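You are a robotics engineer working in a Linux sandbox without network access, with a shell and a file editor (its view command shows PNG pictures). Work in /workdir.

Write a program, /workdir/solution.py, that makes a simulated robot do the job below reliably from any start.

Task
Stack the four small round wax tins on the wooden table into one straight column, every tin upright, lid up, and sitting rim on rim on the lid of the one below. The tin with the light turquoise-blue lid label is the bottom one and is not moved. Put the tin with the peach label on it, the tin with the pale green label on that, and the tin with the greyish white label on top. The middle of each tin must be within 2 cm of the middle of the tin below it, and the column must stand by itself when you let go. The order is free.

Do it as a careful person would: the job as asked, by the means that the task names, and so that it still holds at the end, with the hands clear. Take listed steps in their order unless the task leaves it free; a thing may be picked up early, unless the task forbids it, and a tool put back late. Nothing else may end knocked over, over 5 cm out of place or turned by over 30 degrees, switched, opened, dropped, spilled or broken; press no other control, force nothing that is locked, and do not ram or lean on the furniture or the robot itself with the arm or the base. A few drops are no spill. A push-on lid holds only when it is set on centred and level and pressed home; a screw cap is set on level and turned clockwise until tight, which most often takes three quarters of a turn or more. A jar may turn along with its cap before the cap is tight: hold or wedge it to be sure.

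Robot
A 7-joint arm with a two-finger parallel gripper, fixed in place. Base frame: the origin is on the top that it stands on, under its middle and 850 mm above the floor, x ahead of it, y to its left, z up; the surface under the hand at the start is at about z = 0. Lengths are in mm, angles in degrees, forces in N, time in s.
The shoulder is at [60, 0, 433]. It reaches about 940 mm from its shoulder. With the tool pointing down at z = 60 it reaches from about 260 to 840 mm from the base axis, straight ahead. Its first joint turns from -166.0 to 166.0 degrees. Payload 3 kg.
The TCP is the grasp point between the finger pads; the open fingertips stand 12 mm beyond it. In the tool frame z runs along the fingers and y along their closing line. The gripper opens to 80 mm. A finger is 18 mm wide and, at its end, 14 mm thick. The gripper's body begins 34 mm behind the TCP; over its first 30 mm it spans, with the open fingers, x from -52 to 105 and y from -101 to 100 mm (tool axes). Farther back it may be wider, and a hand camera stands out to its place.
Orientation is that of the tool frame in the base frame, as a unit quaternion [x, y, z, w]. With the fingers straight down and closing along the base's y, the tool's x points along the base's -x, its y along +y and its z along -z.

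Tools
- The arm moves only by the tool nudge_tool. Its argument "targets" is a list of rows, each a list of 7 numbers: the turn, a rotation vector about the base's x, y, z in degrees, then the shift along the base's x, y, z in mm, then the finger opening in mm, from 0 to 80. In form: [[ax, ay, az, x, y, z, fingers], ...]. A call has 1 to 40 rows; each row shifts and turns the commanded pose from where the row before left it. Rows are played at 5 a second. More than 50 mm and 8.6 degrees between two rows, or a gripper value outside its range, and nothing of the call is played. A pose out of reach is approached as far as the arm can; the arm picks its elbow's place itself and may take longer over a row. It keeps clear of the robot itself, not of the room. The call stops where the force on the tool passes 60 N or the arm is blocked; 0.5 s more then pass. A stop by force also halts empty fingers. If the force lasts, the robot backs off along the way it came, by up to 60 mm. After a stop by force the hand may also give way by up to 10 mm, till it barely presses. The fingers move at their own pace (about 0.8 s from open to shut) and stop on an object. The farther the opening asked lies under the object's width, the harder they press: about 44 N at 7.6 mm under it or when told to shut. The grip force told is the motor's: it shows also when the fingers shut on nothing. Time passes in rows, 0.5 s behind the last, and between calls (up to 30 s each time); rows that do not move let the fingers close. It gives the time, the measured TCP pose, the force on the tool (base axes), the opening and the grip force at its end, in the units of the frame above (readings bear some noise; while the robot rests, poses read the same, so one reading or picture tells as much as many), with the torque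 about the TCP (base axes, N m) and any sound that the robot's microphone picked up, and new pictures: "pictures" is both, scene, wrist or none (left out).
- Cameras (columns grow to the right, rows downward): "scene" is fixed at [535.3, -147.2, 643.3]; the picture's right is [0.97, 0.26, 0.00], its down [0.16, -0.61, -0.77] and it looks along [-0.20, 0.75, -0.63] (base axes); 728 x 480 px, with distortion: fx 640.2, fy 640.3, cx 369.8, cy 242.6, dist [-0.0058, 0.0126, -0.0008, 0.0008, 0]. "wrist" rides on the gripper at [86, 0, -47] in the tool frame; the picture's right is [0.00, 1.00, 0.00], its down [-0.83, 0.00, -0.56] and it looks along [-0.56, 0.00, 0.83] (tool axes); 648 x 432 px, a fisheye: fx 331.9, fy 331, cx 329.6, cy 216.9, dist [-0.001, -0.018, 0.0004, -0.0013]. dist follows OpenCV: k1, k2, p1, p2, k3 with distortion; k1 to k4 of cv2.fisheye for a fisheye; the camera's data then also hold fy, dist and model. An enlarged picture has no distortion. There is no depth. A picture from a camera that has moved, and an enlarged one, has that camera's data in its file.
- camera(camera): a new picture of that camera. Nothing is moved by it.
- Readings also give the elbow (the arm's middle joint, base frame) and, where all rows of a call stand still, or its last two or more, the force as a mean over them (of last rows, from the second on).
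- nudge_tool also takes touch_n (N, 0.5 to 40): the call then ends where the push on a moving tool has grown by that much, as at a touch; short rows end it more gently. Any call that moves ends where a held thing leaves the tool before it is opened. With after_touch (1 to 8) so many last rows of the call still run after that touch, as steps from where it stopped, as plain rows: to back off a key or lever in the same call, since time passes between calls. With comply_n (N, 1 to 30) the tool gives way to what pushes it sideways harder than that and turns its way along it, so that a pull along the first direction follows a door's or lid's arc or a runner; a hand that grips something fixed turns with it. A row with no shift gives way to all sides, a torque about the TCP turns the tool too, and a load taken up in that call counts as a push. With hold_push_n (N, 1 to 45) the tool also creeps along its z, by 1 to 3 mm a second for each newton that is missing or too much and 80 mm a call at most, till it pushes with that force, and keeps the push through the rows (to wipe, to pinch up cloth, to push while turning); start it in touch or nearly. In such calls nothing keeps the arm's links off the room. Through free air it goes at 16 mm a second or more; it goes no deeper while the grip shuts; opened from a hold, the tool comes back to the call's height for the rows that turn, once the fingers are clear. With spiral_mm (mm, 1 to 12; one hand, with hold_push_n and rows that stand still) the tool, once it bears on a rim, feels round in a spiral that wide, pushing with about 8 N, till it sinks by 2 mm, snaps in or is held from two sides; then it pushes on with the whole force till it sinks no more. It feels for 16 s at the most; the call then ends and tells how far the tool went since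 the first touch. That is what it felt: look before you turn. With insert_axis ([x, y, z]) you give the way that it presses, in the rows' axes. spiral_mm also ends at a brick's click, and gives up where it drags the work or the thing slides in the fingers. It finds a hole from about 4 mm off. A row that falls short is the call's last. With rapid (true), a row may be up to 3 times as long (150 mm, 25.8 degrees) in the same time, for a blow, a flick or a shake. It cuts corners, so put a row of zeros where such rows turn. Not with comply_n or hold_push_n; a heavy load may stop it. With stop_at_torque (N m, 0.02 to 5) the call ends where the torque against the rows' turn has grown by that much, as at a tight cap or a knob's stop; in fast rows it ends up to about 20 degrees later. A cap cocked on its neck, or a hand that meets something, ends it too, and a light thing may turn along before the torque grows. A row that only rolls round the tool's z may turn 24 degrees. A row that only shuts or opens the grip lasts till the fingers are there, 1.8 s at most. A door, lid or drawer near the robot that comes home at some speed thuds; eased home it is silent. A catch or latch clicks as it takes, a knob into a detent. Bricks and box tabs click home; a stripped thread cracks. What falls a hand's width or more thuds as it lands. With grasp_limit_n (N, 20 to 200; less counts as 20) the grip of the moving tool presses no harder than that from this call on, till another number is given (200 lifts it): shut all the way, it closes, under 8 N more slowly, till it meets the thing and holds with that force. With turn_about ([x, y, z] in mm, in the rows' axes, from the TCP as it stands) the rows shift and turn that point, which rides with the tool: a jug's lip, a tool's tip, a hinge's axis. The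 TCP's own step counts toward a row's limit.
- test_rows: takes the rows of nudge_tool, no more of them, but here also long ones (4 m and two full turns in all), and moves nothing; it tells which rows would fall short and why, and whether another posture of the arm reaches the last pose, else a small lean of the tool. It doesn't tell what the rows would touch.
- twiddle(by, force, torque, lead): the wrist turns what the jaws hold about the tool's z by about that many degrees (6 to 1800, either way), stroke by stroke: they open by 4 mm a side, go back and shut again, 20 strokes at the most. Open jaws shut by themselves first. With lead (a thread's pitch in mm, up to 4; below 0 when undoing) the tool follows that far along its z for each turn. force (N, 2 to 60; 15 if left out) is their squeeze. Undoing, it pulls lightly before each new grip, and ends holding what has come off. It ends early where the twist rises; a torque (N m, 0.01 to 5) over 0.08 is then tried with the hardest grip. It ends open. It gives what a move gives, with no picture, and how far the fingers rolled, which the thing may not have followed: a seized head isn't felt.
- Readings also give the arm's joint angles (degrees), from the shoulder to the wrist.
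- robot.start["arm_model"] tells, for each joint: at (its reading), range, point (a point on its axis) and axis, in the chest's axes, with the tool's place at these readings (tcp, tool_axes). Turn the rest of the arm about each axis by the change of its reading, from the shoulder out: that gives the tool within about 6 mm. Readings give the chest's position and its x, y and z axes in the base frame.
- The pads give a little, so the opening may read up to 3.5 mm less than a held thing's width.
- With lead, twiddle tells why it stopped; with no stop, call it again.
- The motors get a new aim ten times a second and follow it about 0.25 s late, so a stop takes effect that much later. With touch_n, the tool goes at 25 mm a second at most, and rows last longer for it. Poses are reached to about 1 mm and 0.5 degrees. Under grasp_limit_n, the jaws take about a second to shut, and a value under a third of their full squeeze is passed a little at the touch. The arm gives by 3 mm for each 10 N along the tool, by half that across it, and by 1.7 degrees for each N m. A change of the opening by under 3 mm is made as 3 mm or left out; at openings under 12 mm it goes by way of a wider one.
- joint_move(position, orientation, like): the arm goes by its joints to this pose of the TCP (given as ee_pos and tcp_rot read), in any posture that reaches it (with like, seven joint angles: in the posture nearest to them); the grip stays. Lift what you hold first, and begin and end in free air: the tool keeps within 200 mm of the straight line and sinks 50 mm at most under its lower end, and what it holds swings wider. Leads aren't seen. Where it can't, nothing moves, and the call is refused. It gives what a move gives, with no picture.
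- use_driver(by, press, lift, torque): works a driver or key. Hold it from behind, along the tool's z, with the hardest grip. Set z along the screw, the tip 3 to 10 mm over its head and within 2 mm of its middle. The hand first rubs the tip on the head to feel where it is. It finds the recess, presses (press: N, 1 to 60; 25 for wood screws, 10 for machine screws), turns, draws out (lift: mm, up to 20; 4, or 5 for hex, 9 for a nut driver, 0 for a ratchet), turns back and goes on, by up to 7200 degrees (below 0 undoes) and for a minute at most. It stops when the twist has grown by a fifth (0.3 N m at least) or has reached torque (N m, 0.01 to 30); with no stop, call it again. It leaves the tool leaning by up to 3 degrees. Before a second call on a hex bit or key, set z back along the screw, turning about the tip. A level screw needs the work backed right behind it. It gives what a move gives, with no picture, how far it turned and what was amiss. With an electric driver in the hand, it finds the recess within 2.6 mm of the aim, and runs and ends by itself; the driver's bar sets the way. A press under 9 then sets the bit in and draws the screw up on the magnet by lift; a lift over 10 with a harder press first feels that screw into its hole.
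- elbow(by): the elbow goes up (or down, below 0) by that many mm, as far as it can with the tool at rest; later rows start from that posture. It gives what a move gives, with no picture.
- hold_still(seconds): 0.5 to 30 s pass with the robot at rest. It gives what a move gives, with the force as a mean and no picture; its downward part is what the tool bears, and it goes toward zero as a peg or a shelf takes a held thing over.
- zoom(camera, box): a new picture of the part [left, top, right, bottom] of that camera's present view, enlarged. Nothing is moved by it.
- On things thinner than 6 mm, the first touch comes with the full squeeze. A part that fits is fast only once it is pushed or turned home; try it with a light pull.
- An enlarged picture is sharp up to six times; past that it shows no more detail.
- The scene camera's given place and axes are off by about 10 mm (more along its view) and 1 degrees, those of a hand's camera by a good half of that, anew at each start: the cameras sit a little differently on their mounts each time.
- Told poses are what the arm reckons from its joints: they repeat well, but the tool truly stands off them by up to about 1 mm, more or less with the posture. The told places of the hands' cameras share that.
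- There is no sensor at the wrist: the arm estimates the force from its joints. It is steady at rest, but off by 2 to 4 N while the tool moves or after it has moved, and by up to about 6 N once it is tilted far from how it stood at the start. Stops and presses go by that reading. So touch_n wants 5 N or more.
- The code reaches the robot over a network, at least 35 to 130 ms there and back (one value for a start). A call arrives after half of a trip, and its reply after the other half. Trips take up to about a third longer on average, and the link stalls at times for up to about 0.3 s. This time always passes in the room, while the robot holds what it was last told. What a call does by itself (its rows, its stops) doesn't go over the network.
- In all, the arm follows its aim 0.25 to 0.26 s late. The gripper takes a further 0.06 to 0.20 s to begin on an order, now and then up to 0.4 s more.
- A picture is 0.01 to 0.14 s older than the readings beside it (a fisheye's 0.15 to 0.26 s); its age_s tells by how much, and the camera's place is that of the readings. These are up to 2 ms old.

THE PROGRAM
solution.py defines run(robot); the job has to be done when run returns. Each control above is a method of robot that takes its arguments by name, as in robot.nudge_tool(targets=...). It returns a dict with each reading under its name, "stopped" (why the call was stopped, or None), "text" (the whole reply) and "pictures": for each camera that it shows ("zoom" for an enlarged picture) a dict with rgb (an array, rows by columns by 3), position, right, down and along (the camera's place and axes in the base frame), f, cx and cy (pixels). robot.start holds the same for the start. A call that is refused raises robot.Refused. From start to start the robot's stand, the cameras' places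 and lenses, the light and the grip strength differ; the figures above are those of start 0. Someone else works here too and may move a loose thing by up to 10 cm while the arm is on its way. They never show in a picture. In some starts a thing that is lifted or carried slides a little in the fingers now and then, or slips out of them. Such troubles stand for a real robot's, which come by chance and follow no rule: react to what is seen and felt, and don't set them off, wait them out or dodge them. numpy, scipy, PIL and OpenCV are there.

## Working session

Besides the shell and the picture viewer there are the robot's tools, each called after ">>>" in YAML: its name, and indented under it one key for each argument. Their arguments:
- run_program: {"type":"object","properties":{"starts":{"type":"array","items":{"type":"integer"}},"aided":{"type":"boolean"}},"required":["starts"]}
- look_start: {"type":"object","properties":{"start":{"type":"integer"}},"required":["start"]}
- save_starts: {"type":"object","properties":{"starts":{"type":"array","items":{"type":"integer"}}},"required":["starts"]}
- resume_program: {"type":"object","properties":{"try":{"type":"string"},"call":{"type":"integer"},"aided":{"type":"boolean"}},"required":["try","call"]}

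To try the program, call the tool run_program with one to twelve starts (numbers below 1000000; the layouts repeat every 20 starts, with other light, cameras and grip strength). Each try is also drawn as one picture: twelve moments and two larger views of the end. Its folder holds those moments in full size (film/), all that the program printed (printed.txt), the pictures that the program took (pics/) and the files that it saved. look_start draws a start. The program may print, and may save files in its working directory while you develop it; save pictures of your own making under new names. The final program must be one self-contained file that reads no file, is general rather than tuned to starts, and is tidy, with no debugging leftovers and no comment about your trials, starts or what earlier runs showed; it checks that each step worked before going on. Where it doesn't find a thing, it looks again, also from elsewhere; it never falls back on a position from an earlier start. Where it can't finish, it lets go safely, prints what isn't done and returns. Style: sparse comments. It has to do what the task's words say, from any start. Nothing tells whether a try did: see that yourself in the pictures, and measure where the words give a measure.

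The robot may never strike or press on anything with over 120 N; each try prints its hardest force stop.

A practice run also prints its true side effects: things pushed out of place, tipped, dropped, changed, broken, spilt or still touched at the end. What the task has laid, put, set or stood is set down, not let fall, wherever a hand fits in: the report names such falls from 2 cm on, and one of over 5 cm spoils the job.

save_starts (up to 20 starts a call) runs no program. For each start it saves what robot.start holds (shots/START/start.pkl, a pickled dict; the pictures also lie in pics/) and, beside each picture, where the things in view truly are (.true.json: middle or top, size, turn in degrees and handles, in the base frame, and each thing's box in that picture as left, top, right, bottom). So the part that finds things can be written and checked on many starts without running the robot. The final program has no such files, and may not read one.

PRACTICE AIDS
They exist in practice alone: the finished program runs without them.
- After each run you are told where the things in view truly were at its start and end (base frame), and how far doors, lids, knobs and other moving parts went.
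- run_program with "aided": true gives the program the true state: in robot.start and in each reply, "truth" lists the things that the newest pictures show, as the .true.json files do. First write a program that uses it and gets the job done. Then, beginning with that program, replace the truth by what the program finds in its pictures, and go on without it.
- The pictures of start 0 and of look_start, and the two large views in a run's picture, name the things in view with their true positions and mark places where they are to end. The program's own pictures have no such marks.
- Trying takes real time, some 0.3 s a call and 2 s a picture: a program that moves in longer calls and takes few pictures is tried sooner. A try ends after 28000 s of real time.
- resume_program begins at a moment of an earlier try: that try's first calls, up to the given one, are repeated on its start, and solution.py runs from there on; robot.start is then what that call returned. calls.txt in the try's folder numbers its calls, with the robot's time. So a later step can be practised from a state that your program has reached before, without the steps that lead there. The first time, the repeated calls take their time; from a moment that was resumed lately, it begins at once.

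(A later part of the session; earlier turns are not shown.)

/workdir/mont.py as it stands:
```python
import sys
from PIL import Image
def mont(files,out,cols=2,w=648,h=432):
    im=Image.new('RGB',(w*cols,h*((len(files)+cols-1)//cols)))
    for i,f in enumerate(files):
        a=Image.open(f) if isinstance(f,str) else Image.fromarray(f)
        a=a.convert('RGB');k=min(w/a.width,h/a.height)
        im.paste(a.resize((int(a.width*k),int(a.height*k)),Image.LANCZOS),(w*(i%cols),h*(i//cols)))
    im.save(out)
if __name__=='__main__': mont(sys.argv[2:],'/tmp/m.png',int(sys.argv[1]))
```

```bash
cd /workdir; cat > vis.py <<'E'
"""Stack four wax tins into one column: blue at the bottom, then peach, green and white."""
import itertools
from dataclasses import dataclass

import cv2
import numpy as np
from scipy import ndimage
from scipy.optimize import least_squares
from scipy.spatial.transform import Rotation

ORDER = ("blue", "peach", "green", "white")
# Label hues in neutral light, as log(red / green) and log(blue / green).
HUES = {"blue": (-0.33, 0.0), "peach": (0.22, -0.24), "green": (-0.19, -0.2), "white": (0.0, 0.0)}
ROUGH_RADIUS = 32.0
ROUGH_HEIGHT = 42.0
UP = np.array([0.0, 0.0, 1.0])


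# ---------------------------------------------------------------- seeing

@dataclass
class Lid:
    centre: np.ndarray
    radius: float
    support: float
    ink: float
    hue: np.ndarray
    view: "View"

    def at_radius(self, radius):
        """Where the lid is along its line of sight if it truly has this radius."""
        return self.view.position + (self.centre - self.view.position) * radius / self.radius

    def at_height(self, z):
        ray = self.centre - self.view.position
        return self.view.position + ray * (z - self.view.position[2]) / ray[2]


class View:
    """A picture with its camera; mount is a correction (shift, turn) in the camera's axes."""

    def __init__(self, picture, mount=np.zeros(6)):
        self.picture = picture
        self.rgb = np.asarray(picture["rgb"], np.float32)
        axes = np.array([picture["right"], picture["down"], picture["along"]], float).T
        self.position = np.asarray(picture["position"], float) + axes @ mount[:3]
        self.axes = axes @ Rotation.from_rotvec(mount[3:], degrees=True).as_matrix()

    def project(self, points):
        pic = self.picture
        x, y, z = np.moveaxis((points - self.position) @ self.axes, -1, 0)
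        k = pic.get("dist", np.zeros(5))
        side = np.hypot(x, y) + 1e-9
        angle = np.arctan2(side, z)
        if pic.get("model") == "fisheye":
            scale = angle * np.polyval([k[3], k[2], k[1], k[0], 1], angle ** 2) / side
            u, v = x * scale, y * scale
        else:
            x, y = x / np.maximum(z, 1), y / np.maximum(z, 1)
            r2 = x * x + y * y
            scale = np.polyval([k[4], k[1], k[0], 1], r2)
            u = x * scale + 2 * k[2] * x * y + k[3] * (r2 + 2 * x * x)
            v = y * scale + 2 * k[3] * x * y + k[2] * (r2 + 2 * y * y)
        u = u * pic["f"] + pic["cx"]
        v = v * pic.get("fy", pic["f"]) + pic["cy"]
        rows, cols = self.rgb.shape[:2]
        seen = (angle < np.radians(60)) & (u >= 0) & (u <= cols - 1) & (v >= 0) & (v <= rows - 1)
        return np.clip(u, 0, cols - 1), np.clip(v, 0, rows - 1), seen

    def sample(self, points):
        """Colours at a 2-D array of points in the base frame, and which of them are in view."""
        u, v, seen = self.project(points)
        return cv2.remap(self.rgb, u.astype(np.float32), v.astype(np.float32), cv2.INTER_LINEAR), seen


def level_grid(middle, half, step):
    ticks = np.arange(-half, half + step, step)
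    x, y = np.meshgrid(ticks, ticks)
    return middle + np.stack([x, y, np.zeros_like(x)], -1)


def polar_grid(middle, radii, spokes=90):
    a = np.linspace(0, 2 * np.pi, spokes, endpoint=False)
    return middle + np.stack([np.cos(a), np.sin(a), 0 * a], -1)[:, None] * radii[None, :, None]


def woodiness(rgb):
    """High on the table and on the tins' walls, which mirror it; zero on a lid's grey ring."""
    return np.maximum(rgb[..., 0] - 1.15 * rgb[..., 2], 0)


def fit_circle(points, tolerance):
    """The circle that most of the points agree with: centre, radius and how many do."""
    terms = np.c_[2 * points, np.ones(len(points))]
    squares = (points ** 2).sum(1)

    def through(chosen):
        a, b, c = np.linalg.lstsq(terms[chosen], squares[chosen], rcond=None)[0]
        radius = np.sqrt(max(c + a * a + b * b, 0))
        return np.array([a, b]), radius, np.abs(np.hypot(*(points - [a, b]).T) - radius) < tolerance

    rng = np.random.default_rng(0)
    fit = max((through(rng.choice(len(points), 3, replace=False)) for _ in range(40)),
              key=lambda f: f[2].sum())
    for _ in range(2):
        if fit[2].sum() >= 3:
            fit = through(fit[2])
    return fit[0], fit[1], fit[2].sum()


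def fit_lid(view, centre, radius):
    """Trace a level lid's outer edge near the guess and read its label; None if there is none."""
    for _ in range(2):
        radii = radius * np.linspace(0.8, 1.25, 61)
        grid = polar_grid(centre, radii)
        rgb, seen = view.sample(grid)
        rise = ndimage.gaussian_filter1d(woodiness(rgb), 3, axis=1, order=1, mode="nearest")
        usable = seen.all(1) & (rise.max(1) > 0.8)
        if usable.sum() < 30:
            return None
        edge = grid[np.arange(len(grid)), rise.argmax(1)][usable]
        shift, radius, count = fit_circle((edge - centre)[:, :2], 0.035 * radius)
        if not 15 < radius < 60:
            return None
        centre = centre + [*shift, 0]
    rgb, seen = view.sample(polar_grid(centre, 0.7 * radius * np.sqrt(np.linspace(0.01, 1, 25))))
    if seen.mean() < 0.7:
        return None
    label = rgb[seen]
    light = label.sum(1)
    paper = np.median(label[light >= np.median(light)], axis=0) + 1
    ink = np.mean(light < 0.75 * paper.sum())
    return Lid(centre, radius, count / len(grid), ink, np.log(paper[[0, 2]] / paper[1]), view)


def find_lids(view, z, radius, slack=0.12, raw=False):
    """All labelled lids of about this radius at about this height, the clearest first."""
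    drop = view.position[2] - z
    if drop < 30:
        return []
    step = float(np.clip(drop / 250, 1.0, 2.5))
    grid = level_grid(np.array([*view.position[:2], z]), min(2.2 * drop, 1300), step)
    rgb, seen = view.sample(grid)
    wood = cv2.GaussianBlur(woodiness(rgb), (0, 0), 2.0 / step)
    gy, gx = np.gradient(wood, step)
    weight = seen / (np.hypot(gx, gy) + 3.0)
    gx, gy = (gx * weight).astype(np.float32), (gy * weight).astype(np.float32)
    n = int(1.5 * radius / step)
    ky, kx = np.mgrid[-n:n + 1, -n:n + 1] * step
    kr = np.hypot(kx, ky) + 1e-9
    sizes = radius * np.array([1 - slack * 0.7, 1, 1 + slack * 0.7])
    scores = []
    for size in sizes:
        ring = np.exp(-0.5 * ((kr - size) / 1.5) ** 2)
        ring /= ring.sum() * kr
        scores.append(cv2.filter2D(gx, -1, ring * kx) + cv2.filter2D(gy, -1, ring * ky))
    score, which = np.max(scores, 0), np.argmax(scores, 0)
    peaks = np.argwhere((score > 0.25) & (score == ndimage.maximum_filter(score, n)))
    lids = []
    for peak in sorted(map(tuple, peaks), key=lambda p: -score[p])[:14]:
        lid = fit_lid(view, grid[peak], sizes[which[peak]])
        if raw and lid:
            lid.score = score[peak]; lids.append(lid); continue
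        if (lid and lid.support > 0.5 and 0.04 < lid.ink < 0.5 and abs(lid.radius / radius - 1) < slack
                and all(np.linalg.norm(lid.centre - other.centre) > radius for other in lids)):
            lids.append(lid)
    return sorted(lids, key=lambda lid: -lid.support)
E
cat > t1.py <<'E'
import pickle,json,time,sys,glob
from vis import *
np.set_printoptions(precision=2,suppress=True,linewidth=150)
good={c:[] for c in ORDER};bad=[]
t0=time.time()
S=sorted(int(p.split('/')[1]) for p in glob.glob('shots/*'))
for s in S:
    d=pickle.load(open(f'shots/{s}/start.pkl','rb'))
    t=[x for x in json.load(open(f'shots/{s}/pics/000_scene.true.json'))['things'] if x['name']=='candle tin']
    if len(t)!=4 or any(x['size']!=[66,64,42] or x['tilt'] for x in t): print(s,'odd',[(x['size'],x['tilt']) for x in t])
    T=dict(zip(('peach','blue','green','white'),[np.array([*x['centre'][:2],x['foot_top_z'][1]]) for x in t]))
    v=View(d['pictures']['scene'])
    L=find_lids(v,38,32,0.16,raw=True)
    got=set()
    for l in L:
        c=min(T,key=lambda c:np.linalg.norm(T[c]-l.centre));e=np.linalg.norm((T[c]-l.centre)[:2])
        row=[s,l.score,l.support,l.ink,l.radius,*l.hue,e]
        if e<50 and c not in got: good[c].append(row);got.add(c)
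        else: bad.append(row)
    if len(got)<4: print(s,'missing',set(T)-got)
print((time.time()-t0)/len(S))
for c in good:
    g=np.array(good[c]);print(c,len(g));print(g.min(0),g.mean(0),g.max(0),sep='\n')
b=np.array(bad);print(len(b));print(b[np.argsort(-b[:,2])][:12])
E
python t1.py
```

```text
0.48859543800354005
blue 60
[ 0.    0.54  0.98  0.25 31.49 -0.43 -0.12  4.03]
[29.5   0.72  1.    0.28 32.93 -0.28 -0.   15.75]
[59.    0.8   1.    0.3  34.82 -0.15  0.11 46.35]
peach 60
[ 0.    0.55  0.91  0.14 31.6   0.01 -0.34  3.06]
[29.5   0.69  1.    0.16 33.    0.17 -0.22 16.94]
[59.    0.76  1.    0.17 35.03  0.31 -0.13 46.57]
green 60
[ 0.    0.56  0.89  0.12 31.74 -0.34 -0.27  2.38]
[29.5   0.71  1.    0.15 33.   -0.21 -0.15 15.22]
[59.    0.81  1.    0.17 34.65 -0.06 -0.05 47.45]
white 60
[ 0.    0.59  0.96  0.25 31.67 -0.16 -0.13  1.97]
[29.5   0.71  1.    0.29 32.99 -0.02 -0.02 15.2 ]
[59.    0.81  1.    0.32 34.6   0.1   0.08 47.53]
280
[[ 34.     0.28   0.7    0.01  45.81   0.03   0.01 655.72]
 [ 21.     0.44   0.58   0.61  38.83  -0.04  -0.06 559.88]
 [ 27.     0.54   0.56   0.    23.53  -0.04   0.02 440.52]
 [ 23.     0.43   0.47   0.38  31.69   0.48  -0.5  585.94]
 [ 43.     0.41   0.46   0.24  36.6    0.04  -0.01 540.81]
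 [ 46.     0.33   0.43   0.1   37.63  -0.01   0.03 578.76]
 [ 33.     0.46   0.42   0.43  28.95   0.33  -0.44 149.79]
 [ 43.     0.5    0.42   0.36  27.44   0.03  -0.06 281.22]
 [ 21.     0.42   0.42   0.41  38.32  -0.03  -0.04 518.71]
 [ 39.     0.49   0.41   0.38  27.57   0.    -0.08 289.11]
 [ 17.     0.42   0.4    0.04  34.85   0.09  -0.02 516.16]
 [ 23.     0.38   0.4    0.14  38.4    0.03   0.03 557.71]]
```

```bash
cd /workdir; cat > t2.py <<'E'
import pickle,json,time,sys,glob
from vis import *
np.set_printoptions(precision=2,suppress=True,linewidth=150)
log=pickle.load(open('runs/003_start13/log.pkl','rb'))
T=np.array([[477,72,32],[609,55,32],[756,100,32],[908,86,32.]])
obs=[]
for i,r in enumerate(log):
    if 'wrist' not in r['pictures'] or 'ee_pos' not in r: continue
    t0=time.time();v=View(r['pictures']['wrist'])
    R=Rotation.from_quat(r['tcp_rot'])
    L=find_lids(v,38,33,0.16);print(i,time.time()-t0,R.inv().apply(v.position-r['ee_pos']),(R.inv()*Rotation.from_matrix(v.axes)).as_euler('xyz',degrees=True))
    for l in L:
        k=np.argmin(np.linalg.norm(T-l.centre,axis=1));obs.append((k,l))
        print('   ',k,l.at_radius(33)-T[k],round(l.radius,1),round(l.support,2),round(l.ink,2),l.hue)
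def res(x):
    out=[x[:3]/5,x[3:6]/0.6]
    for k,l in obs:
        v=l.view
        ray=v.axes@Rotation.from_rotvec(x[3:6],degrees=True).apply(v.axes.T@(l.centre-v.position))*x[7]/l.radius
        e=v.position+v.axes@x[:3]+ray-[*x[8+2*k:10+2*k],x[6]]
        d=np.linalg.norm(ray);u=ray/d
        out.append((e-0.6*u*(e@u))/(0.3+d/600))
    return np.concatenate(out)
s=least_squares(res,np.r_[np.zeros(6),38,33,T[:,:2].ravel()+3],loss='soft_l1')
print(s.x[:8],s.x[8:].reshape(4,2)-T[:,:2]);print(np.abs(s.fun[6:]).max(),s.fun[6:].std());print(np.sqrt(np.diag(np.linalg.inv(s.jac.T@s.jac))))
E
python t2.py
```

```text
0 0.5166888236999512 [ 84.7   0.1 -48.3] [-34.2   -0.08  90.07]
    1 [-4.13  2.29 -5.55] 31.6 1.0 0.16 [-0.3  -0.22]
    2 [ -2.8    3.57 -10.02] 31.1 1.0 0.27 [-0.38 -0.05]
    3 [-11.08  -0.72  -5.18] 31.6 0.9 0.09 [ 0.13 -0.23]
    0 [-4.71  2.04 -3.61] 31.8 0.81 0.29 [-0.09 -0.05]
2 0.41875505447387695 [ 84.7    0.04 -48.17] [-34.19  -0.05  90.01]
    2 [-5.06  1.86 -4.09] 31.7 1.0 0.29 [-0.4  -0.05]
    3 [-6.7   1.06 -3.87] 31.7 1.0 0.13 [ 0.14 -0.25]
    1 [-4.25  1.9  -0.71] 32.1 0.68 0.14 [-0.29 -0.22]
4 0.2665829658508301 [ 84.44  -0.27 -48.25] [-34.12   0.07  90.11]
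    2 [-1.72 -4.02 -2.9 ] 31.7 1.0 0.28 [-0.4  -0.06]
    3 [-3.42 -5.95  1.32] 32.3 1.0 0.15 [ 0.15 -0.26]
    0 [-1.64 -4.39 -4.42] 31.4 1.0 0.26 [-0.09 -0.04]
    1 [-1.41 -4.07 -3.08] 31.6 1.0 0.14 [-0.29 -0.22]
5 0.39354395866394043 [ 84.77  -0.17 -48.24] [-34.25   0.16  90.04]
    0 [10.48  0.17 -2.39] 31.8 1.0 0.21 [-0.09 -0.04]
    1 [ 7.08  0.33 -2.39] 31.8 1.0 0.13 [-0.28 -0.2 ]
    2 [ 4.5  -0.93 -1.47] 32.0 1.0 0.26 [-0.39 -0.06]
6 0.37998104095458984 [ 84.54   0.   -48.57] [-34.22   0.09  89.92]
    2 [ 4.52 -2.    1.84] 32.5 1.0 0.28 [-0.4  -0.06]
    1 [ 6.22 -2.19  0.05] 32.2 1.0 0.15 [-0.29 -0.22]
    0 [ 7.12 -2.91 -0.14] 32.2 1.0 0.27 [-0.09 -0.04]
7 0.20986485481262207 [ 84.83  -0.02 -48.22] [-34.3    0.09  90.01]
    3 [ 3.91 -2.96  0.82] 32.1 1.0 0.15 [ 0.15 -0.26]
[-5.47  2.67 -0.14 -0.57  0.65  0.29 31.6  33.14] [[-0.03  0.04]
 [ 0.5   0.31]
 [-0.25  0.46]
 [-0.69 -0.2 ]]
2.0012075335330346 0.6448779788647488
[1.03 0.97 1.12 0.16 0.2  0.15 1.26 0.12 0.78 0.69 0.44 0.46 0.55 0.49 0.85 0.64]
```

```bash
cd /workdir; python - <<'E'
s=open('vis.py').read()
s=s.replace(', raw=False','').replace("""        if raw and lid:
            lid.score = score[peak]; lids.append(lid); continue
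""","")
s=s.replace('{"blue": (-0.33, 0.0), "peach": (0.22, -0.24), "green": (-0.19, -0.2), "white": (0.0, 0.0)}','{"blue": (-0.28, 0.0), "peach": (0.2, -0.2), "green": (-0.2, -0.15), "white": (0.0, 0.0)}').replace('ROUGH_RADIUS = 32.0','ROUGH_RADIUS = 33.0')
s+='''

def match_palette(lids):
    """This camera's hue of each label, allowing for its colour cast; None unless all are seen."""
    reference = np.array([HUES[colour] for colour in ORDER])
    spread = reference - reference.mean(0)
    best, least = None, 0.07
    for chosen in itertools.permutations(lids, len(ORDER)):
        hues = np.array([lid.hue for lid in chosen])
        seen = hues - hues.mean(0)
        gain = np.clip((seen * spread).sum() / (spread ** 2).sum(), 0.6, 1.6)
        error = np.linalg.norm(seen / gain - spread, axis=1).max()
        if error < least:
            best, least = dict(zip(ORDER, chosen)), error
    return best


def group_by_place(lids):
    groups = []
    for lid in lids:
        for group in groups:
            if np.linalg.norm(group[0].centre - lid.centre) < 30:
                group.append(lid)
                break
        else:
            groups.append([lid])
    return groups


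def calibrate(groups):
    """From lids seen from several sides: the hand camera's mount error, lid height and radius."""
    def errors(x):
        turn = Rotation.from_rotvec(x[3:6], degrees=True).as_matrix()
        out = [x[:3] / 8, x[3:6] / 0.8]
        for group, place in zip(groups, x[8:].reshape(-1, 2)):
            for lid in group:
                eye, axes = lid.view.position, lid.view.axes
                ray = axes @ turn @ axes.T @ (lid.at_radius(x[7]) - eye)
                miss = eye + axes @ x[:3] + ray - [*place, x[6]]
                miss -= 0.6 * ray * (miss @ ray) / (ray @ ray)
                out.append(miss * lid.support ** 2 / (0.5 + np.linalg.norm(lid.centre - eye) / 500))
        return np.concatenate(out)

    first = groups[0][0]
    x = np.r_[np.zeros(6), first.centre[2], first.radius, np.ravel([g[0].centre[:2] for g in groups])]
    for loss in ("soft_l1", "cauchy"):
        x = least_squares(errors, x, loss=loss, f_scale=1.5).x
    return x[:6], x[6], x[7]


# ---------------------------------------------------------------- moving

class Setback(Exception):
    """A step did not work out; it can be tried again."""


@dataclass
class Pose:
    """twist: where the hand camera stands, 0 away from the shoulder and -180 toward it.
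    lean: how far the fingers point from straight down toward the camera's side."""
    position: np.ndarray
    twist: float
    lean: float

    def at(self, position):
        return Pose(np.asarray(position, float), self.twist, self.lean)

    def at_height(self, z):
        return self.at([*self.position[:2], z])

    def raised(self, by):
        return self.at(self.position + by * UP)


class Arm:
    OPEN = 80.0

    def __init__(self, robot):
        self.robot = robot
        self.state = robot.start
        self.opening = self.OPEN
        model = robot.start["arm_model"]
        shoulder, elbow, wrist = np.array(model["point"])[[1, 3, 5]]
        self.shoulder = shoulder + robot.start["chest position"]
        self.span = np.linalg.norm(elbow - shoulder) + np.linalg.norm(wrist - elbow)
        hand = np.array(model["tcp"]) - wrist
        self.hand_length = abs(hand @ self.rotation.apply(UP))
        self.hand_offset = np.sqrt(hand @ hand - self.hand_length ** 2)

    @property
    def position(self):
        return np.array(self.state["ee_pos"], float)

    @property
    def rotation(self):
        return Rotation.from_quat(self.state["tcp_rot"])

    @property
    def pose(self):
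        x, y, z = self.rotation.as_matrix().T
        twist = np.degrees(np.arctan2(y[0], -y[1])) - self.bearing(self.position)
        return Pose(self.position, (twist + 315) % 360 - 315, np.degrees(np.arctan2(x[2], -z[2])))

    def bearing(self, point):
        return np.degrees(np.arctan2(point[1] - self.shoulder[1], point[0] - self.shoulder[0]))

    def rotation_at(self, pose):
        angles = [self.bearing(pose.position) + pose.twist, 180, pose.lean]
        return Rotation.from_euler("ZXY", angles, degrees=True)

    def stretch(self, pose):
        """The distance from shoulder to wrist that the pose needs."""
        axis = self.rotation_at(pose).apply(UP)
        way = pose.position - self.hand_length * axis - self.shoulder
        return np.hypot(way @ axis, np.linalg.norm(np.cross(way, axis)) - self.hand_offset)

    def rows(self, waypoints, step):
        """Rows through the waypoints, swinging round the shoulder and easing in and out of each."""
        def polar(pose):
            return np.array([np.linalg.norm((pose.position - self.shoulder)[:2]), self.bearing(pose.position),
                             pose.position[2], pose.twist, pose.lean])

        rows, last, rotation = [], self.pose, self.rotation
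        for goal in waypoints:
            a, b = polar(last), polar(goal)
            out, swing, rise, twist, lean = b - a
            length = np.linalg.norm([out, np.radians(swing) * max(a[0], b[0]), rise])
            count = int(1.3 * max(length / step, np.hypot(swing + twist, lean) / 7.5)) + 1
            t = np.arange(1, count + 1) / count
            for share in t - 0.3 * np.sin(2 * np.pi * t) / (2 * np.pi):
                r, bearing, z, twist, lean = a + (b - a) * share
                flat = self.shoulder[:2] + r * np.array([np.cos(np.radians(bearing)), np.sin(np.radians(bearing))])
                pose = Pose(np.array([*flat, z]), twist, lean)
                turn = (self.rotation_at(pose) * rotation.inv()).as_rotvec(degrees=True)
                turn *= min(1, 8.4 / (np.linalg.norm(turn) + 1e-9))
                rows.append([*turn, *(pose.position - last.position), self.opening])
                last, rotation = pose, Rotation.from_rotvec(turn, degrees=True) * rotation
        return rows

    def play(self, rows, **options):
        """Returns why the rows were stopped, or None."""
        for first in range(0, len(rows), 40):
            self.state = self.robot.nudge_tool(targets=np.array(rows[first:first + 40]).tolist(), **options)
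            if self.state["stopped"]:
                break
        return self.state["stopped"]

    def move(self, *waypoints, step=40, **options):
        return self.play(self.rows(waypoints, step), **options)

    def grip(self, opening):
        self.opening = opening
        self.play([[0] * 6 + [opening]] * 2)
        return self.state["width"]

    def picture(self):
        """The hand camera's picture lags, so the arm rests a moment first."""
        self.play([[0] * 6 + [self.opening]], pictures="wrist")
        return self.state["pictures"]["wrist"]


# ---------------------------------------------------------------- the job

class Stacker:
    def __init__(self, robot):
        self.robot = robot
        self.arm = Arm(robot)
        self.mount = np.zeros(6)
        self.radius = ROUGH_RADIUS
        self.height = ROUGH_HEIGHT
        self.lid_z = ROUGH_HEIGHT
        self.palette = None
        self.tins = {}
        self.held = None

    def go(self, *waypoints, **options):
        stopped = self.arm.move(*waypoints, **options)
        if self.held and self.arm.state["width"] < self.radius:
            raise Setback(f"the {self.held} tin slipped out of the fingers")
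        if stopped:
            raise Setback(f"the arm was stopped: {stopped}")

    def travel(self, goal):
        here = self.arm.pose
        z = max([self.lid_z] + [lid[2] for lid in self.tins.values()]) + 55
        self.go(here.at_height(max(z, here.position[2])), goal.at_height(max(z, goal.position[2])), goal)

    def survey(self):
        rough = find_lids(View(self.robot.start["pictures"]["scene"]), self.lid_z, self.radius, 0.2)
        middle = np.mean([lid.centre for lid in rough[:4]], axis=0)
        lids, pictures = [], []
        for twist, lean in ((-180, 0), (-90, 30), (0, 0)):
            self.travel(Pose(middle + 180 * UP, twist, lean))
            pictures.append(self.arm.picture())
            lids += find_lids(View(pictures[-1]), self.lid_z, self.radius, 0.2)
        groups = group_by_place(lids)
        self.palette = match_palette([max(g, key=lambda lid: lid.support) for g in groups])
        self.mount, self.lid_z, self.radius = calibrate(groups)
        self.height *= self.radius / ROUGH_RADIUS
        print("calib", [len(g) for g in groups], self.mount, self.lid_z, self.radius)
        for picture in pictures:
            self.note(picture)

    def name(self, lid):
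        def unlikeness(colour):
            known = self.palette[colour]
            return np.linalg.norm([*(lid.hue - known.hue), 0.7 * (lid.ink - known.ink)])
        return min(ORDER, key=unlikeness)

    def level(self, point):
        return max(0, round((point[2] - self.lid_z) / self.height))

    def note(self, picture):
        view = View(picture, self.mount)
        seen = {}
        for level in {0} | {self.level(lid) for lid in self.tins.values()}:
            for lid in find_lids(view, self.lid_z + level * self.height, self.radius):
                colour = self.name(lid)
                if colour != self.held and (colour not in seen or lid.support > seen[colour].support):
                    seen[colour] = lid
        for colour, lid in seen.items():
            centre = lid.at_radius(self.radius)
            sharp = lid.support > 0.7 and np.linalg.norm(centre - view.position) < 200
            print("   saw", colour, centre, round(lid.support, 2), round(lid.ink, 2), lid.hue, sharp)
            if sharp or colour not in self.tins or np.linalg.norm(centre - self.tins[colour]) > 15:
                self.tins[colour] = centre
        return seen

    def look(self):
        return self.note(self.arm.picture())

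    def search(self, colour):
        self.travel(Pose(np.array([*self.tins["blue"][:2], 260]), -90, 10))
        if colour not in self.look():
            raise Setback(f"the {colour} tin was not found")

    def room(self, pose, ignore):
        """The least gap between the open hand at this pose and the other tins."""
        boxes = np.array([[(-9, -54, -10), (9, 54, 12)], [(-12, -68, -34), (12, 68, -10)],
                          [(-55, -104, -130), (40, 104, -34)], [(0, -25, -130), (112, 25, -34)]], float)
        rim = polar_grid(np.zeros(3), np.array([0, self.radius / 2, self.radius]), 24).reshape(-1, 3)
        points = [lid + rim - down * UP for colour, lid in self.tins.items() if colour not in ignore
                  for down in np.arange(0, self.height, 10)]
        if not points:
            return np.inf
        local = self.arm.rotation_at(pose).inv().apply(np.concatenate(points) - pose.position)[:, None]
        outside = np.maximum(boxes[:, 0] - local, local - boxes[:, 1])
        return (np.linalg.norm(np.maximum(outside, 0), axis=2) + np.minimum(outside.max(2), 0)).min()

    def choose_pose(self, lid, leans, ignore):
        now = self.arm.pose.twist

        def cost(pose):
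            stretch = self.arm.stretch(pose)
            return (10 * max(0, stretch - self.arm.span + 15) + max(0, 380 - stretch)
                    + 5 * max(0, 25 - self.room(pose, ignore)) + 0.05 * abs(pose.twist - now) + 0.5 * pose.lean)

        return min((Pose(lid - (20 - 0.2 * lean) * UP, twist, lean)
                    for twist in range(-180, 1, 15) for lean in leans), key=cost)

    def pick(self, colour):
        for _ in range(5):
            lid = self.tins[colour]
            grasp = self.choose_pose(lid, range(15, 41, 5), [colour])
            self.travel(grasp.raised(70))
            if colour not in self.look():
                self.search(colour)
            elif np.linalg.norm(self.tins[colour] - lid) < 8:
                break
        else:
            raise Setback(f"the {colour} tin does not stay in sight")
        grasp = grasp.at(grasp.position + self.tins[colour] - lid)
        self.go(grasp.raised(42))
        self.go(grasp, step=6, touch_n=8)
        print("grasp", grasp, self.arm.position - grasp.position)
        self.arm.picture()
        width = self.arm.grip(0)
        if abs(width - 2 * self.radius + 3) > 6:
            raise Setback(f"the fingers missed the {colour} tin")
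        self.held = colour
        self.in_hand = self.arm.rotation.inv().apply(self.tins[colour] - self.arm.position) * [1, 0, 1]
        self.arm.picture()

    def place(self, colour):
        below = ORDER[ORDER.index(colour) - 1]
        lean = self.arm.pose.lean
        for _ in range(5):
            lid = self.tins[below]
            pose = self.choose_pose(lid + self.height * UP, [lean], ORDER[:ORDER.index(colour) + 1])
            rotation = self.arm.rotation_at(pose)
            pose = pose.at(lid + self.height * UP - rotation.apply(self.in_hand))
            ahead = np.cross(UP, rotation.apply([0, 1, 0]))
            beside = pose.at(pose.position - (2 * self.radius + 6) * ahead + 28 * UP)
            self.go(self.arm.pose.at_height(beside.position[2]), beside, step=30)
            if below not in self.look():
                self.search(below)
            elif np.linalg.norm(self.tins[below] - lid) < 12:
                break
        else:
            raise Setback(f"the {below} tin does not stay in sight")
        pose = pose.at(pose.position + self.tins[below] - lid)
        self.go(pose.raised(16), step=30)
        self.arm.picture()
        stopped = self.arm.move(pose.raised(8), pose.raised(-10), step=2.5, touch_n=6)
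        print("touch", stopped, self.arm.position - pose.position)
        if not stopped:
            raise Setback("nothing under the tin")
        self.arm.grip(Arm.OPEN)
        self.held = None
        self.tins[colour] = self.tins[below] + self.height * UP
        self.go(self.arm.pose.raised(70), step=20)
        self.look()
        print("placed", colour, self.tins[colour] - self.tins[below])


def run(robot):
    job = Stacker(robot)
    job.survey()
    try:
        for colour in ORDER[1:]:
            job.pick(colour)
            job.place(colour)
    except Setback as e:
        print("SETBACK", e)
        job.arm.picture()
        job.arm.grip(80)
    job.arm.move(job.arm.pose.raised(60))
    job.arm.picture()
'''
open('core.py','w').write(s)
E
cat > dev_tail.py <<'E'


_run = run
def run(robot):
    import pickle, builtins
    np.set_printoptions(precision=2, suppress=True, linewidth=170)
    log = [('start', {}, robot.start)]
    f = open('trace.txt', 'w')
    globals()['print'] = lambda *a, **k: builtins.print(*a, file=f, flush=True)
    class W:
        def __getattr__(s, n):
            a = getattr(robot, n)
            if n in ('start', 'Refused'): return a
            def call(**k):
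                r = a(**k); log.append((n, k, r))
                if 'ee_pos' in r:
                    extra = {x: y for x, y in r.items() if x not in robot.start and not x.startswith('joints allow') and x != 'truth' and 'mean' not in x}
                    print(f"#{len(log)-1} t={r['clock']} n={len(k.get('targets', []))} p={r['ee_pos']} F={r['ft_force']} w={r['width']}/{r['gripper_force']} q={np.round(r['joint angles']).astype(int).tolist()} {r['stopped'] or ''} {extra or ''}")
                else: print(f"#{len(log)-1} {n} {r['text'][:150]}")
                if r.get('pictures') and r.get('truth'):
                    print('   TRUE', [(t['centre'], t['tilt']) for t in r['truth'] if t['name'] == 'candle tin'])
                return r
            return call
    try: _run(W())
    finally:
        pickle.dump(log, open('log.pkl', 'wb')); f.close()
E
cat core.py dev_tail.py > solution.py
```

```text
(no output)
```

>>> run_program:
  starts: [13,9]
  aided: true

```text
start 13: the program ran to its end; ended at 32 s after 18 calls; force stops 0; side effects: none; picture: runs/006_start13/film.png
truly, at the start (base frame, mm): candle tin middle [908.0, 86.0, 11.0], turned -84.0 degrees; candle tin middle [756.0, 100.0, 11.0], turned -84.0 degrees; candle tin middle [609.0, 55.0, 11.0], turned -84.0 degrees; candle tin middle [477.0, 72.0, 11.0], turned -84.0 degrees; fine liner middle [629.0, 249.0, -4.0], turned 6.0 degrees
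truly, at the end (base frame, mm): candle tin middle [972.0, 52.0, 11.0], turned -84.0 degrees; candle tin middle [756.0, 100.0, 11.0], turned -84.0 degrees; candle tin middle [609.0, 55.0, 11.0], turned -84.0 degrees; candle tin middle [477.0, 72.0, 11.0], turned -84.0 degrees; open ink pad middle [908.0, 277.0, -3.0], turned 6.0 degrees; thanks stamp middle [799.0, 266.0, 24.0], turned 6.0 degrees; flower picture middle [1066.0, 308.0, -9.0], its own corners [[998.0, 248.0, -9.0], [1145.0, 263.0, -9.0], [1134.0, 368.0, -9.0], [987.0, 353.0, -9.0]], 99% lying open; plain card middle [855.0, 402.0, -9.0], its own corners [[787.0, 342.0, -9.0], [934.0, 357.0, -9.0], [924.0, 462.0, -9.0], [777.0, 447.0, -9.0]], 100% lying open; fine liner middle [629.0, 249.0, -4.0], turned 6.0 degrees; plain card middle [1025.0, 419.0, -9.0], its own corners [[956.0, 360.0, -9.0], [1104.0, 375.0, -9.0], [1093.0, 479.0, -9.0], [946.0, 464.0, -9.0]], 100% lying open; new ink cartridge middle [1237.0, 310.0, 10.0], turned -84.0 degrees

start 9: the program ran to its end; ended at 99 s after 53 calls; force stops 0; side effects: none; picture: runs/006_start9/film.png
truly, at the start (base frame, mm): candle tin middle [578.0, 495.0, 19.0], turned -50.0 degrees; candle tin middle [443.0, 422.0, 19.0], turned -50.0 degrees; candle tin middle [348.0, 302.0, 19.0], turned -50.0 degrees; candle tin middle [229.0, 242.0, 19.0], turned -50.0 degrees; fine liner middle [255.0, 474.0, 4.0], turned 40.0 degrees; pin back middle [73.0, 420.0, 5.0], turned -20.0 degrees; thanks stamp middle [387.0, 583.0, 32.0], turned 40.0 degrees; pin back middle [20.0, 375.0, 5.0], turned -50.0 degrees; note pad middle [165.0, 567.0, 4.0], turned 40.0 degrees; badge parts tray middle [25.0, 423.0, 7.0], turned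 -50.0 degrees; badge shell middle [30.0, 472.0, 5.0], turned -50.0 degrees; badge shell middle [-24.0, 427.0, 5.0], turned -50.0 degrees
truly, at the end (base frame, mm): candle tin middle [442.0, 421.0, 61.0], turned -46.0 degrees; candle tin middle [443.0, 422.0, 19.0], turned -50.0 degrees; candle tin middle [442.0, 423.0, 103.0], turned -49.0 degrees; candle tin middle [444.0, 425.0, 145.0], turned -57.0 degrees; thanks stamp middle [387.0, 583.0, 32.0], turned 40.0 degrees; fine liner middle [255.0, 474.0, 4.0], turned 40.0 degrees; open ink pad middle [471.0, 653.0, 5.0], turned 40.0 degrees; note pad middle [165.0, 567.0, 4.0], turned 40.0 degrees; plain card middle [357.0, 727.0, -1.0], its own corners [[334.0, 640.0, -1.0], [447.0, 735.0, -1.0], [380.0, 815.0, -1.0], [266.0, 720.0, -1.0]], 100% lying open; embosser crank middle [262.0, 779.0, 74.0], turned to 0.0 degrees (shut 0.0, open 1440.0)
truly, parts that move: embosser crank turns from 0 (shut) to 1440 (open) degrees: 0 at the start, 0 to 0 on the way, 0 at the end; stamps drawer slides from 0 (shut) to 336 (open) mm: 65.3 at the start, 65.3 to 65.3 on the way, 65.3 at the end
```

```bash
cd /workdir; cut -c1-330 runs/006_start13/trace.txt; echo; grep -v "saw\|TRUE" runs/006_start9/trace.txt | cut -c1-300 | sed -n '7,28p'
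```

```text
#1 t=2.9 n=9 p=[670.3, 81.0, 222.0] F=[0.6, -0.1, -1.1] w=80.0/0.0 q=[-3, 28, 11, 113, -9, 39, 6]  
#2 t=3.7 n=1 p=[670.3, 80.8, 222.1] F=[0.6, -0.1, -1.1] w=80.0/0.0 q=[-4, 28, 11, 113, -9, 39, 6]  
   TRUE [([908.0, 86.0, 11.0], 0), ([756.0, 100.0, 11.0], 0), ([609.0, 55.0, 11.0], 0), ([477.0, 72.0, 11.0], 0)]
#3 t=8.6 n=19 p=[670.4, 81.0, 222.1] F=[0.3, 0.5, -1.0] w=80.0/0.0 q=[2, 32, 13, 108, -46, 56, -52]  
#4 t=9.3 n=1 p=[670.3, 80.9, 221.9] F=[0.4, 0.5, -1.0] w=80.0/0.1 q=[2, 32, 13, 108, -46, 56, -52]  
   TRUE [([908.0, 86.0, 11.0], 0), ([756.0, 100.0, 11.0], 0), ([609.0, 55.0, 11.0], 0), ([477.0, 72.0, 11.0], 0)]
#5 t=14.3 n=19 p=[670.5, 80.0, 222.5] F=[-0.4, 0.6, -1.3] w=80.0/0.0 q=[-32, 36, 42, 111, -34, 45, -158]  
#6 t=15.1 n=1 p=[670.5, 80.0, 222.6] F=[-0.4, 0.6, -1.3] w=80.0/0.2 q=[-32, 36, 42, 111, -34, 45, -158]  
   TRUE [([908.0, 86.0, 11.0], 0), ([756.0, 100.0, 11.0], 0), ([609.0, 55.0, 11.0], 0), ([477.0, 72.0, 11.0], 0)]
calib [3, 2, 3, 2] [-3.33  3.08  0.21 -0.51  0.26  0.18] 31.86483562016075 33.12863979294755
   saw blue [756.21 100.28  30.29] 1.0 0.29 [-0.39 -0.06] False
   saw peach [905.14  85.43  32.63] 1.0 0.16 [ 0.14 -0.25] False
   saw green [609.7   55.2   31.87] 0.78 0.14 [-0.29 -0.22] False
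   saw blue [755.34 100.36  30.89] 1.0 0.28 [-0.4  -0.06] False
   saw green [609.3   55.05  31.9 ] 1.0 0.15 [-0.29 -0.22] False
   saw white [478.66  71.26  33.75] 1.0 0.27 [-0.09 -0.04] False
   saw peach [906.6   85.75  32.81] 1.0 0.15 [ 0.15 -0.26] False
   saw white [479.79  71.84  33.79] 1.0 0.25 [-0.09 -0.04] False
   saw green [609.8  55.1  32.9] 1.0 0.14 [-0.29 -0.21] False
   saw blue [755.19  99.61  32.1 ] 0.58 0.24 [-0.39 -0.05] False
#7 t=19.8 n=11 p=[905.3, 85.2, 90.2] F=[-1.2, 1.4, -0.8] w=80.0/0.1 q=[-9, 82, 20, 53, -53, 10, -149]  
#8 t=20.6 n=1 p=[905.3, 85.2, 90.2] F=[-1.1, 1.4, -0.8] w=80.0/0.1 q=[-9, 82, 20, 53, -53, 10, -149]  
   TRUE [([972.0, 52.0, 11.0], 0), ([756.0, 100.0, 11.0], 0), ([609.0, 55.0, 11.0], 0), ([477.0, 72.0, 11.0], 0)]
   saw peach [970.59  51.23  30.78] 1.0 0.14 [ 0.15 -0.25] True
#9 t=22.2 n=5 p=[934.2, 70.7, 90.1] F=[0.4, 0.1, -1.3] w=80.0/0.1 q=[-4, 98, 29, 25, -42, 21, -168]  {'out of reach, approached as far as the arm can': 'row 3 (row 3: joint 2 at its end (1 is at the shoulder); short by 19.0 mm and 1.0 degrees)'}
#10 t=23.0 n=1 p=[934.2, 70.9, 89.9] F=[0.4, 0.1, -1.4] w=80.0/0.0 q=[-4, 98, 28, 25, -42, 21, -168]  
   TRUE [([972.0, 52.0, 11.0], 0), ([756.0, 100.0, 11.0], 0), ([609.0, 55.0, 11.0], 0), ([477.0, 72.0, 11.0], 0)]
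   saw peach [970.54  51.35  30.51] 1.0 0.18 [ 0.15 -0.25] True
#11 t=24.0 n=2 p=[934.3, 70.2, 90.0] F=[1.1, 0.1, -1.6] w=80.0/0.1 q=[-4, 98, 28, 25, -41, 21, -168]  {'out of reach, approached as far as the arm can': 'row 1 (row 1: joint 2 at its end (1 is at the shoulder); short by 24.0 mm and 1.0 degrees)'}
#12 t=25.0 n=18 p=[934.8, 68.9, 88.0] F=[0.7, 0.3, 0.8] w=80.0/0.1 q=[1, 95, 11, 27, -17, 18, -175]  {'out of reach, approached as far as the arm can': 'row 2 (row 2: the arm is stretched; short by 4.0 mm and 0.0 degrees)'}
grasp Pose(position=array([970.54,  51.35,  18.51]), twist=0, lean=40) [-35.74  17.55  69.49]
#13 t=25.8 n=1 p=[934.5, 69.0, 87.5] F=[-0.1, 0.9, 0.4] w=80.0/0.0 q=[1, 96, 11, 27, -17, 18, -175]  
   TRUE [([972.0, 52.0, 11.0], 0), ([756.0, 100.0, 11.0], 0), ([609.0, 55.0, 11.0], 0), ([477.0, 72.0, 11.0], 0)]
#14 t=27.6 n=2 p=[934.5, 69.0, 87.6] F=[-0.2, 1.0, 0.4] w=0.0/49.9 q=[1, 96, 11, 27, -17, 18, -175]  
SETBACK the fingers missed the peach tin
#15 t=28.4 n=1 p=[934.5, 69.0, 87.6] F=[-0.1, 0.9, 0.4] w=0.0/50.4 q=[1, 96, 11, 27, -17, 18, -175]  
   TRUE [([972.0, 52.0, 11.0], 0), ([756.0, 100.0, 11.0], 0), ([609.0, 55.0, 11.0], 0), ([477.0, 72.0, 11.0], 0)]
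#16 t=30.1 n=2 p=[934.5, 69.0, 87.5] F=[-0.2, 1.0, 0.3] w=80.0/0.2 q=[1, 96, 11, 27, -17, 18, -175]  
#17 t=31.4 n=2 p=[933.7, 68.6, 148.1] F=[0.9, -0.2, 0.1] w=80.0/0.0 q=[-2, 77, 10, 52, -23, 12, -167]  
#18 t=32.2 n=1 p=[933.7, 68.7, 147.9] F=[0.9, -0.3, 0.0] w=80.0/0.1 q=[-2, 77, 10, 52, -23, 12, -167]  
   TRUE [([972.0, 52.0, 11.0], 0), ([756.0, 100.0, 11.0], 0), ([609.0, 55.0, 11.0], 0), ([477.0, 72.0, 11.0], 0)]

calib [3, 2, 2, 2] [ 2.5  -1.36  1.6   0.15 -0.07 -0.17] 44.87811370701436 32.01468156424471
#7 t=19.8 n=10 p=[570.7, 492.4, 99.0] F=[-0.2, -1.2, -1.0] w=79.9/0.3 q=[31, 54, 13, 95, -27, 19, -162]  
#8 t=20.6 n=1 p=[570.8, 492.3, 99.4] F=[-0.5, -1.2, -1.2] w=79.9/0.0 q=[31, 54, 13, 95, -27, 19, -162]  
#9 t=21.8 n=2 p=[576.9, 495.8, 66.5] F=[-0.3, -1.8, -0.3] w=79.9/0.1 q=[32, 59, 12, 90, -28, 18, -162]  
#10 t=24.4 n=10 p=[575.3, 495.9, 24.6] F=[-0.1, -1.0, -0.6] w=79.9/0.0 q=[33, 65, 11, 86, -29, 16, -161]  
grasp Pose(position=array([575.94, 495.87,  24.32]), twist=0, lean=15) [-0.64  0.03  0.28]
#11 t=25.2 n=1 p=[575.1, 495.9, 24.3] F=[0.0, -1.3, -0.4] w=79.9/0.0 q=[33, 65, 11, 86, -29, 16, -161]  
#12 t=27.1 n=2 p=[575.1, 495.9, 24.3] F=[0.1, -1.1, -0.1] w=65.9/35.0 q=[33, 65, 11, 86, -29, 16, -161]  
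#13 t=27.9 n=1 p=[575.0, 496.0, 24.3] F=[0.0, -1.5, -0.5] w=65.9/34.7 q=[33, 65, 11, 86, -29, 16, -161]  
#14 t=31.3 n=14 p=[395.5, 369.4, 96.1] F=[0.2, -1.6, -1.4] w=65.9/35.1 q=[50, 35, -9, 138, -39, -10, -145]  
#15 t=32.1 n=1 p=[395.7, 369.6, 96.0] F=[0.1, -1.0, -1.5] w=65.9/34.8 q=[50, 35, -9, 138, -39, -10, -145]  
#16 t=33.7 n=4 p=[440.3, 420.6, 79.9] F=[-0.8, -2.4, -1.2] w=65.9/35.2 q=[41, 42, 1, 125, -34, -2, -151]  
#17 t=34.4 n=1 p=[440.1, 420.5, 80.0] F=[-0.6, -1.8, -1.3] w=65.9/34.9 q=[41, 42, 1, 125, -34, -2, -151]  
#18 t=37.3 n=15 p=[439.7, 420.9, 65.9] F=[-0.4, -0.6, -0.9] w=65.9/35.4 q=[43, 44, -1, 124, -35, -4, -150] stopped in row 11: the force on the tool changed by as much as was asked; the commanded pose now lies on the row's line, as far along as the tool got {'stopped in row 11': "the force on the too
touch stopped in row 11: the force on the tool changed by as much as was asked; the commanded pose now lies on the row's line, as far along as the tool got [-0.52 -0.07  1.71]
#19 t=38.5 n=2 p=[439.7, 420.9, 65.8] F=[-0.4, -0.4, -1.5] w=79.7/0.0 q=[43, 44, -1, 124, -35, -4, -150]  
#20 t=40.1 n=5 p=[439.5, 420.9, 135.3] F=[0.0, -1.2, -0.9] w=79.7/0.0 q=[36, 33, 7, 129, -35, 4, -152]  
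#21 t=40.9 n=1 p=[439.7, 421.2, 135.2] F=[-0.3, -1.4, -0.9] w=79.7/0.0 q=[36, 33, 7, 129, -35, 4, -152]  
placed peach [-0.87  0.31 42.22]
#22 t=47.9 n=30 p=[348.9, 306.8, 97.7] F=[0.5, -0.8, -0.3] w=79.7/0.1 q=[80, 31, -26, 140, 17, 27, -38]  
#23 t=48.7 n=1 p=[348.9, 306.6, 98.0] F=[0.6, -0.8, -0.4] w=79.7/0.1 q=[80, 31, -26, 140, 17, 27, -38]  
#24 t=50.0 n=2 p=[348.2, 303.5, 65.2] F=[0.0, -0.7, -0.3] w=79.7/0.0 q=[77, 37, -23, 138, 21, 24, -40]  
```

View /workdir/runs/006_start13/film.png

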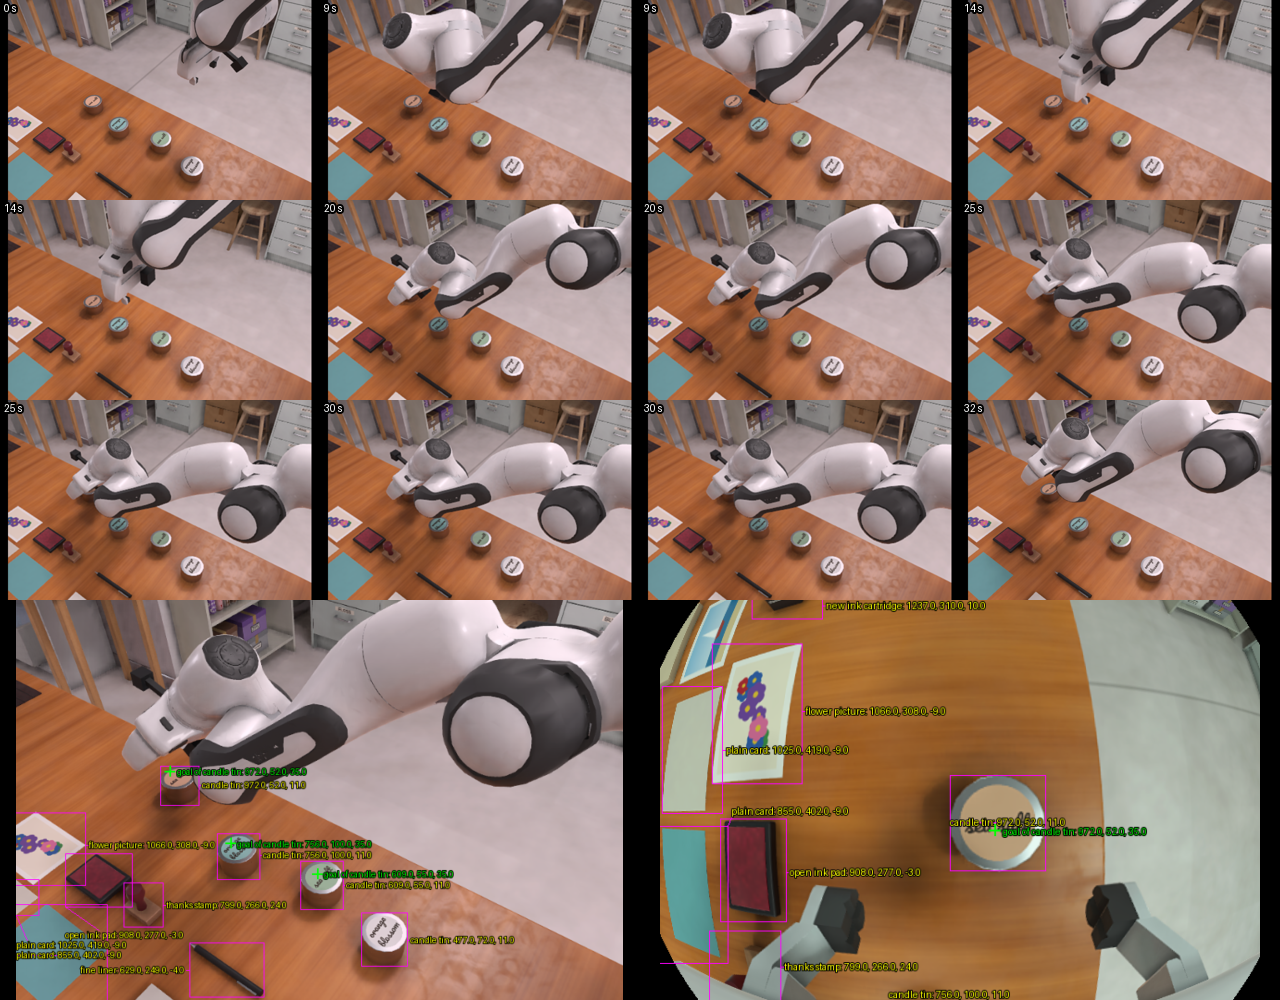

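```bash
cd /workdir; python - <<'E'
s=open('core.py').read()
s=s.replace('''        for twist, lean in ((-180, 0), (-90, 30), (0, 0)):
            self.travel(Pose(middle + 180 * UP, twist, lean))
''','''        outward = (middle - self.arm.shoulder) * [1, 1, 0]
        outward /= np.linalg.norm(outward)
        for out, twist, lean in ((-120, -180, 0), (-100, -90, 0), (100, -90, 0), (0, -60, 35), (100, 0, 10)):
            self.travel(Pose(middle + out * outward + 180 * UP, twist, lean))
''')
open('core.py','w').write(s)
import pickle
from mont import mont
L=pickle.load(open('runs/006_start9/log.pkl','rb'))
mont([L[i][2]['pictures']['wrist']['rgb'] for i in (11,13,15,17)],'/tmp/m.png',2,540,360)
E
cat core.py dev_tail.py > solution.py
```

```text
(no output)
```

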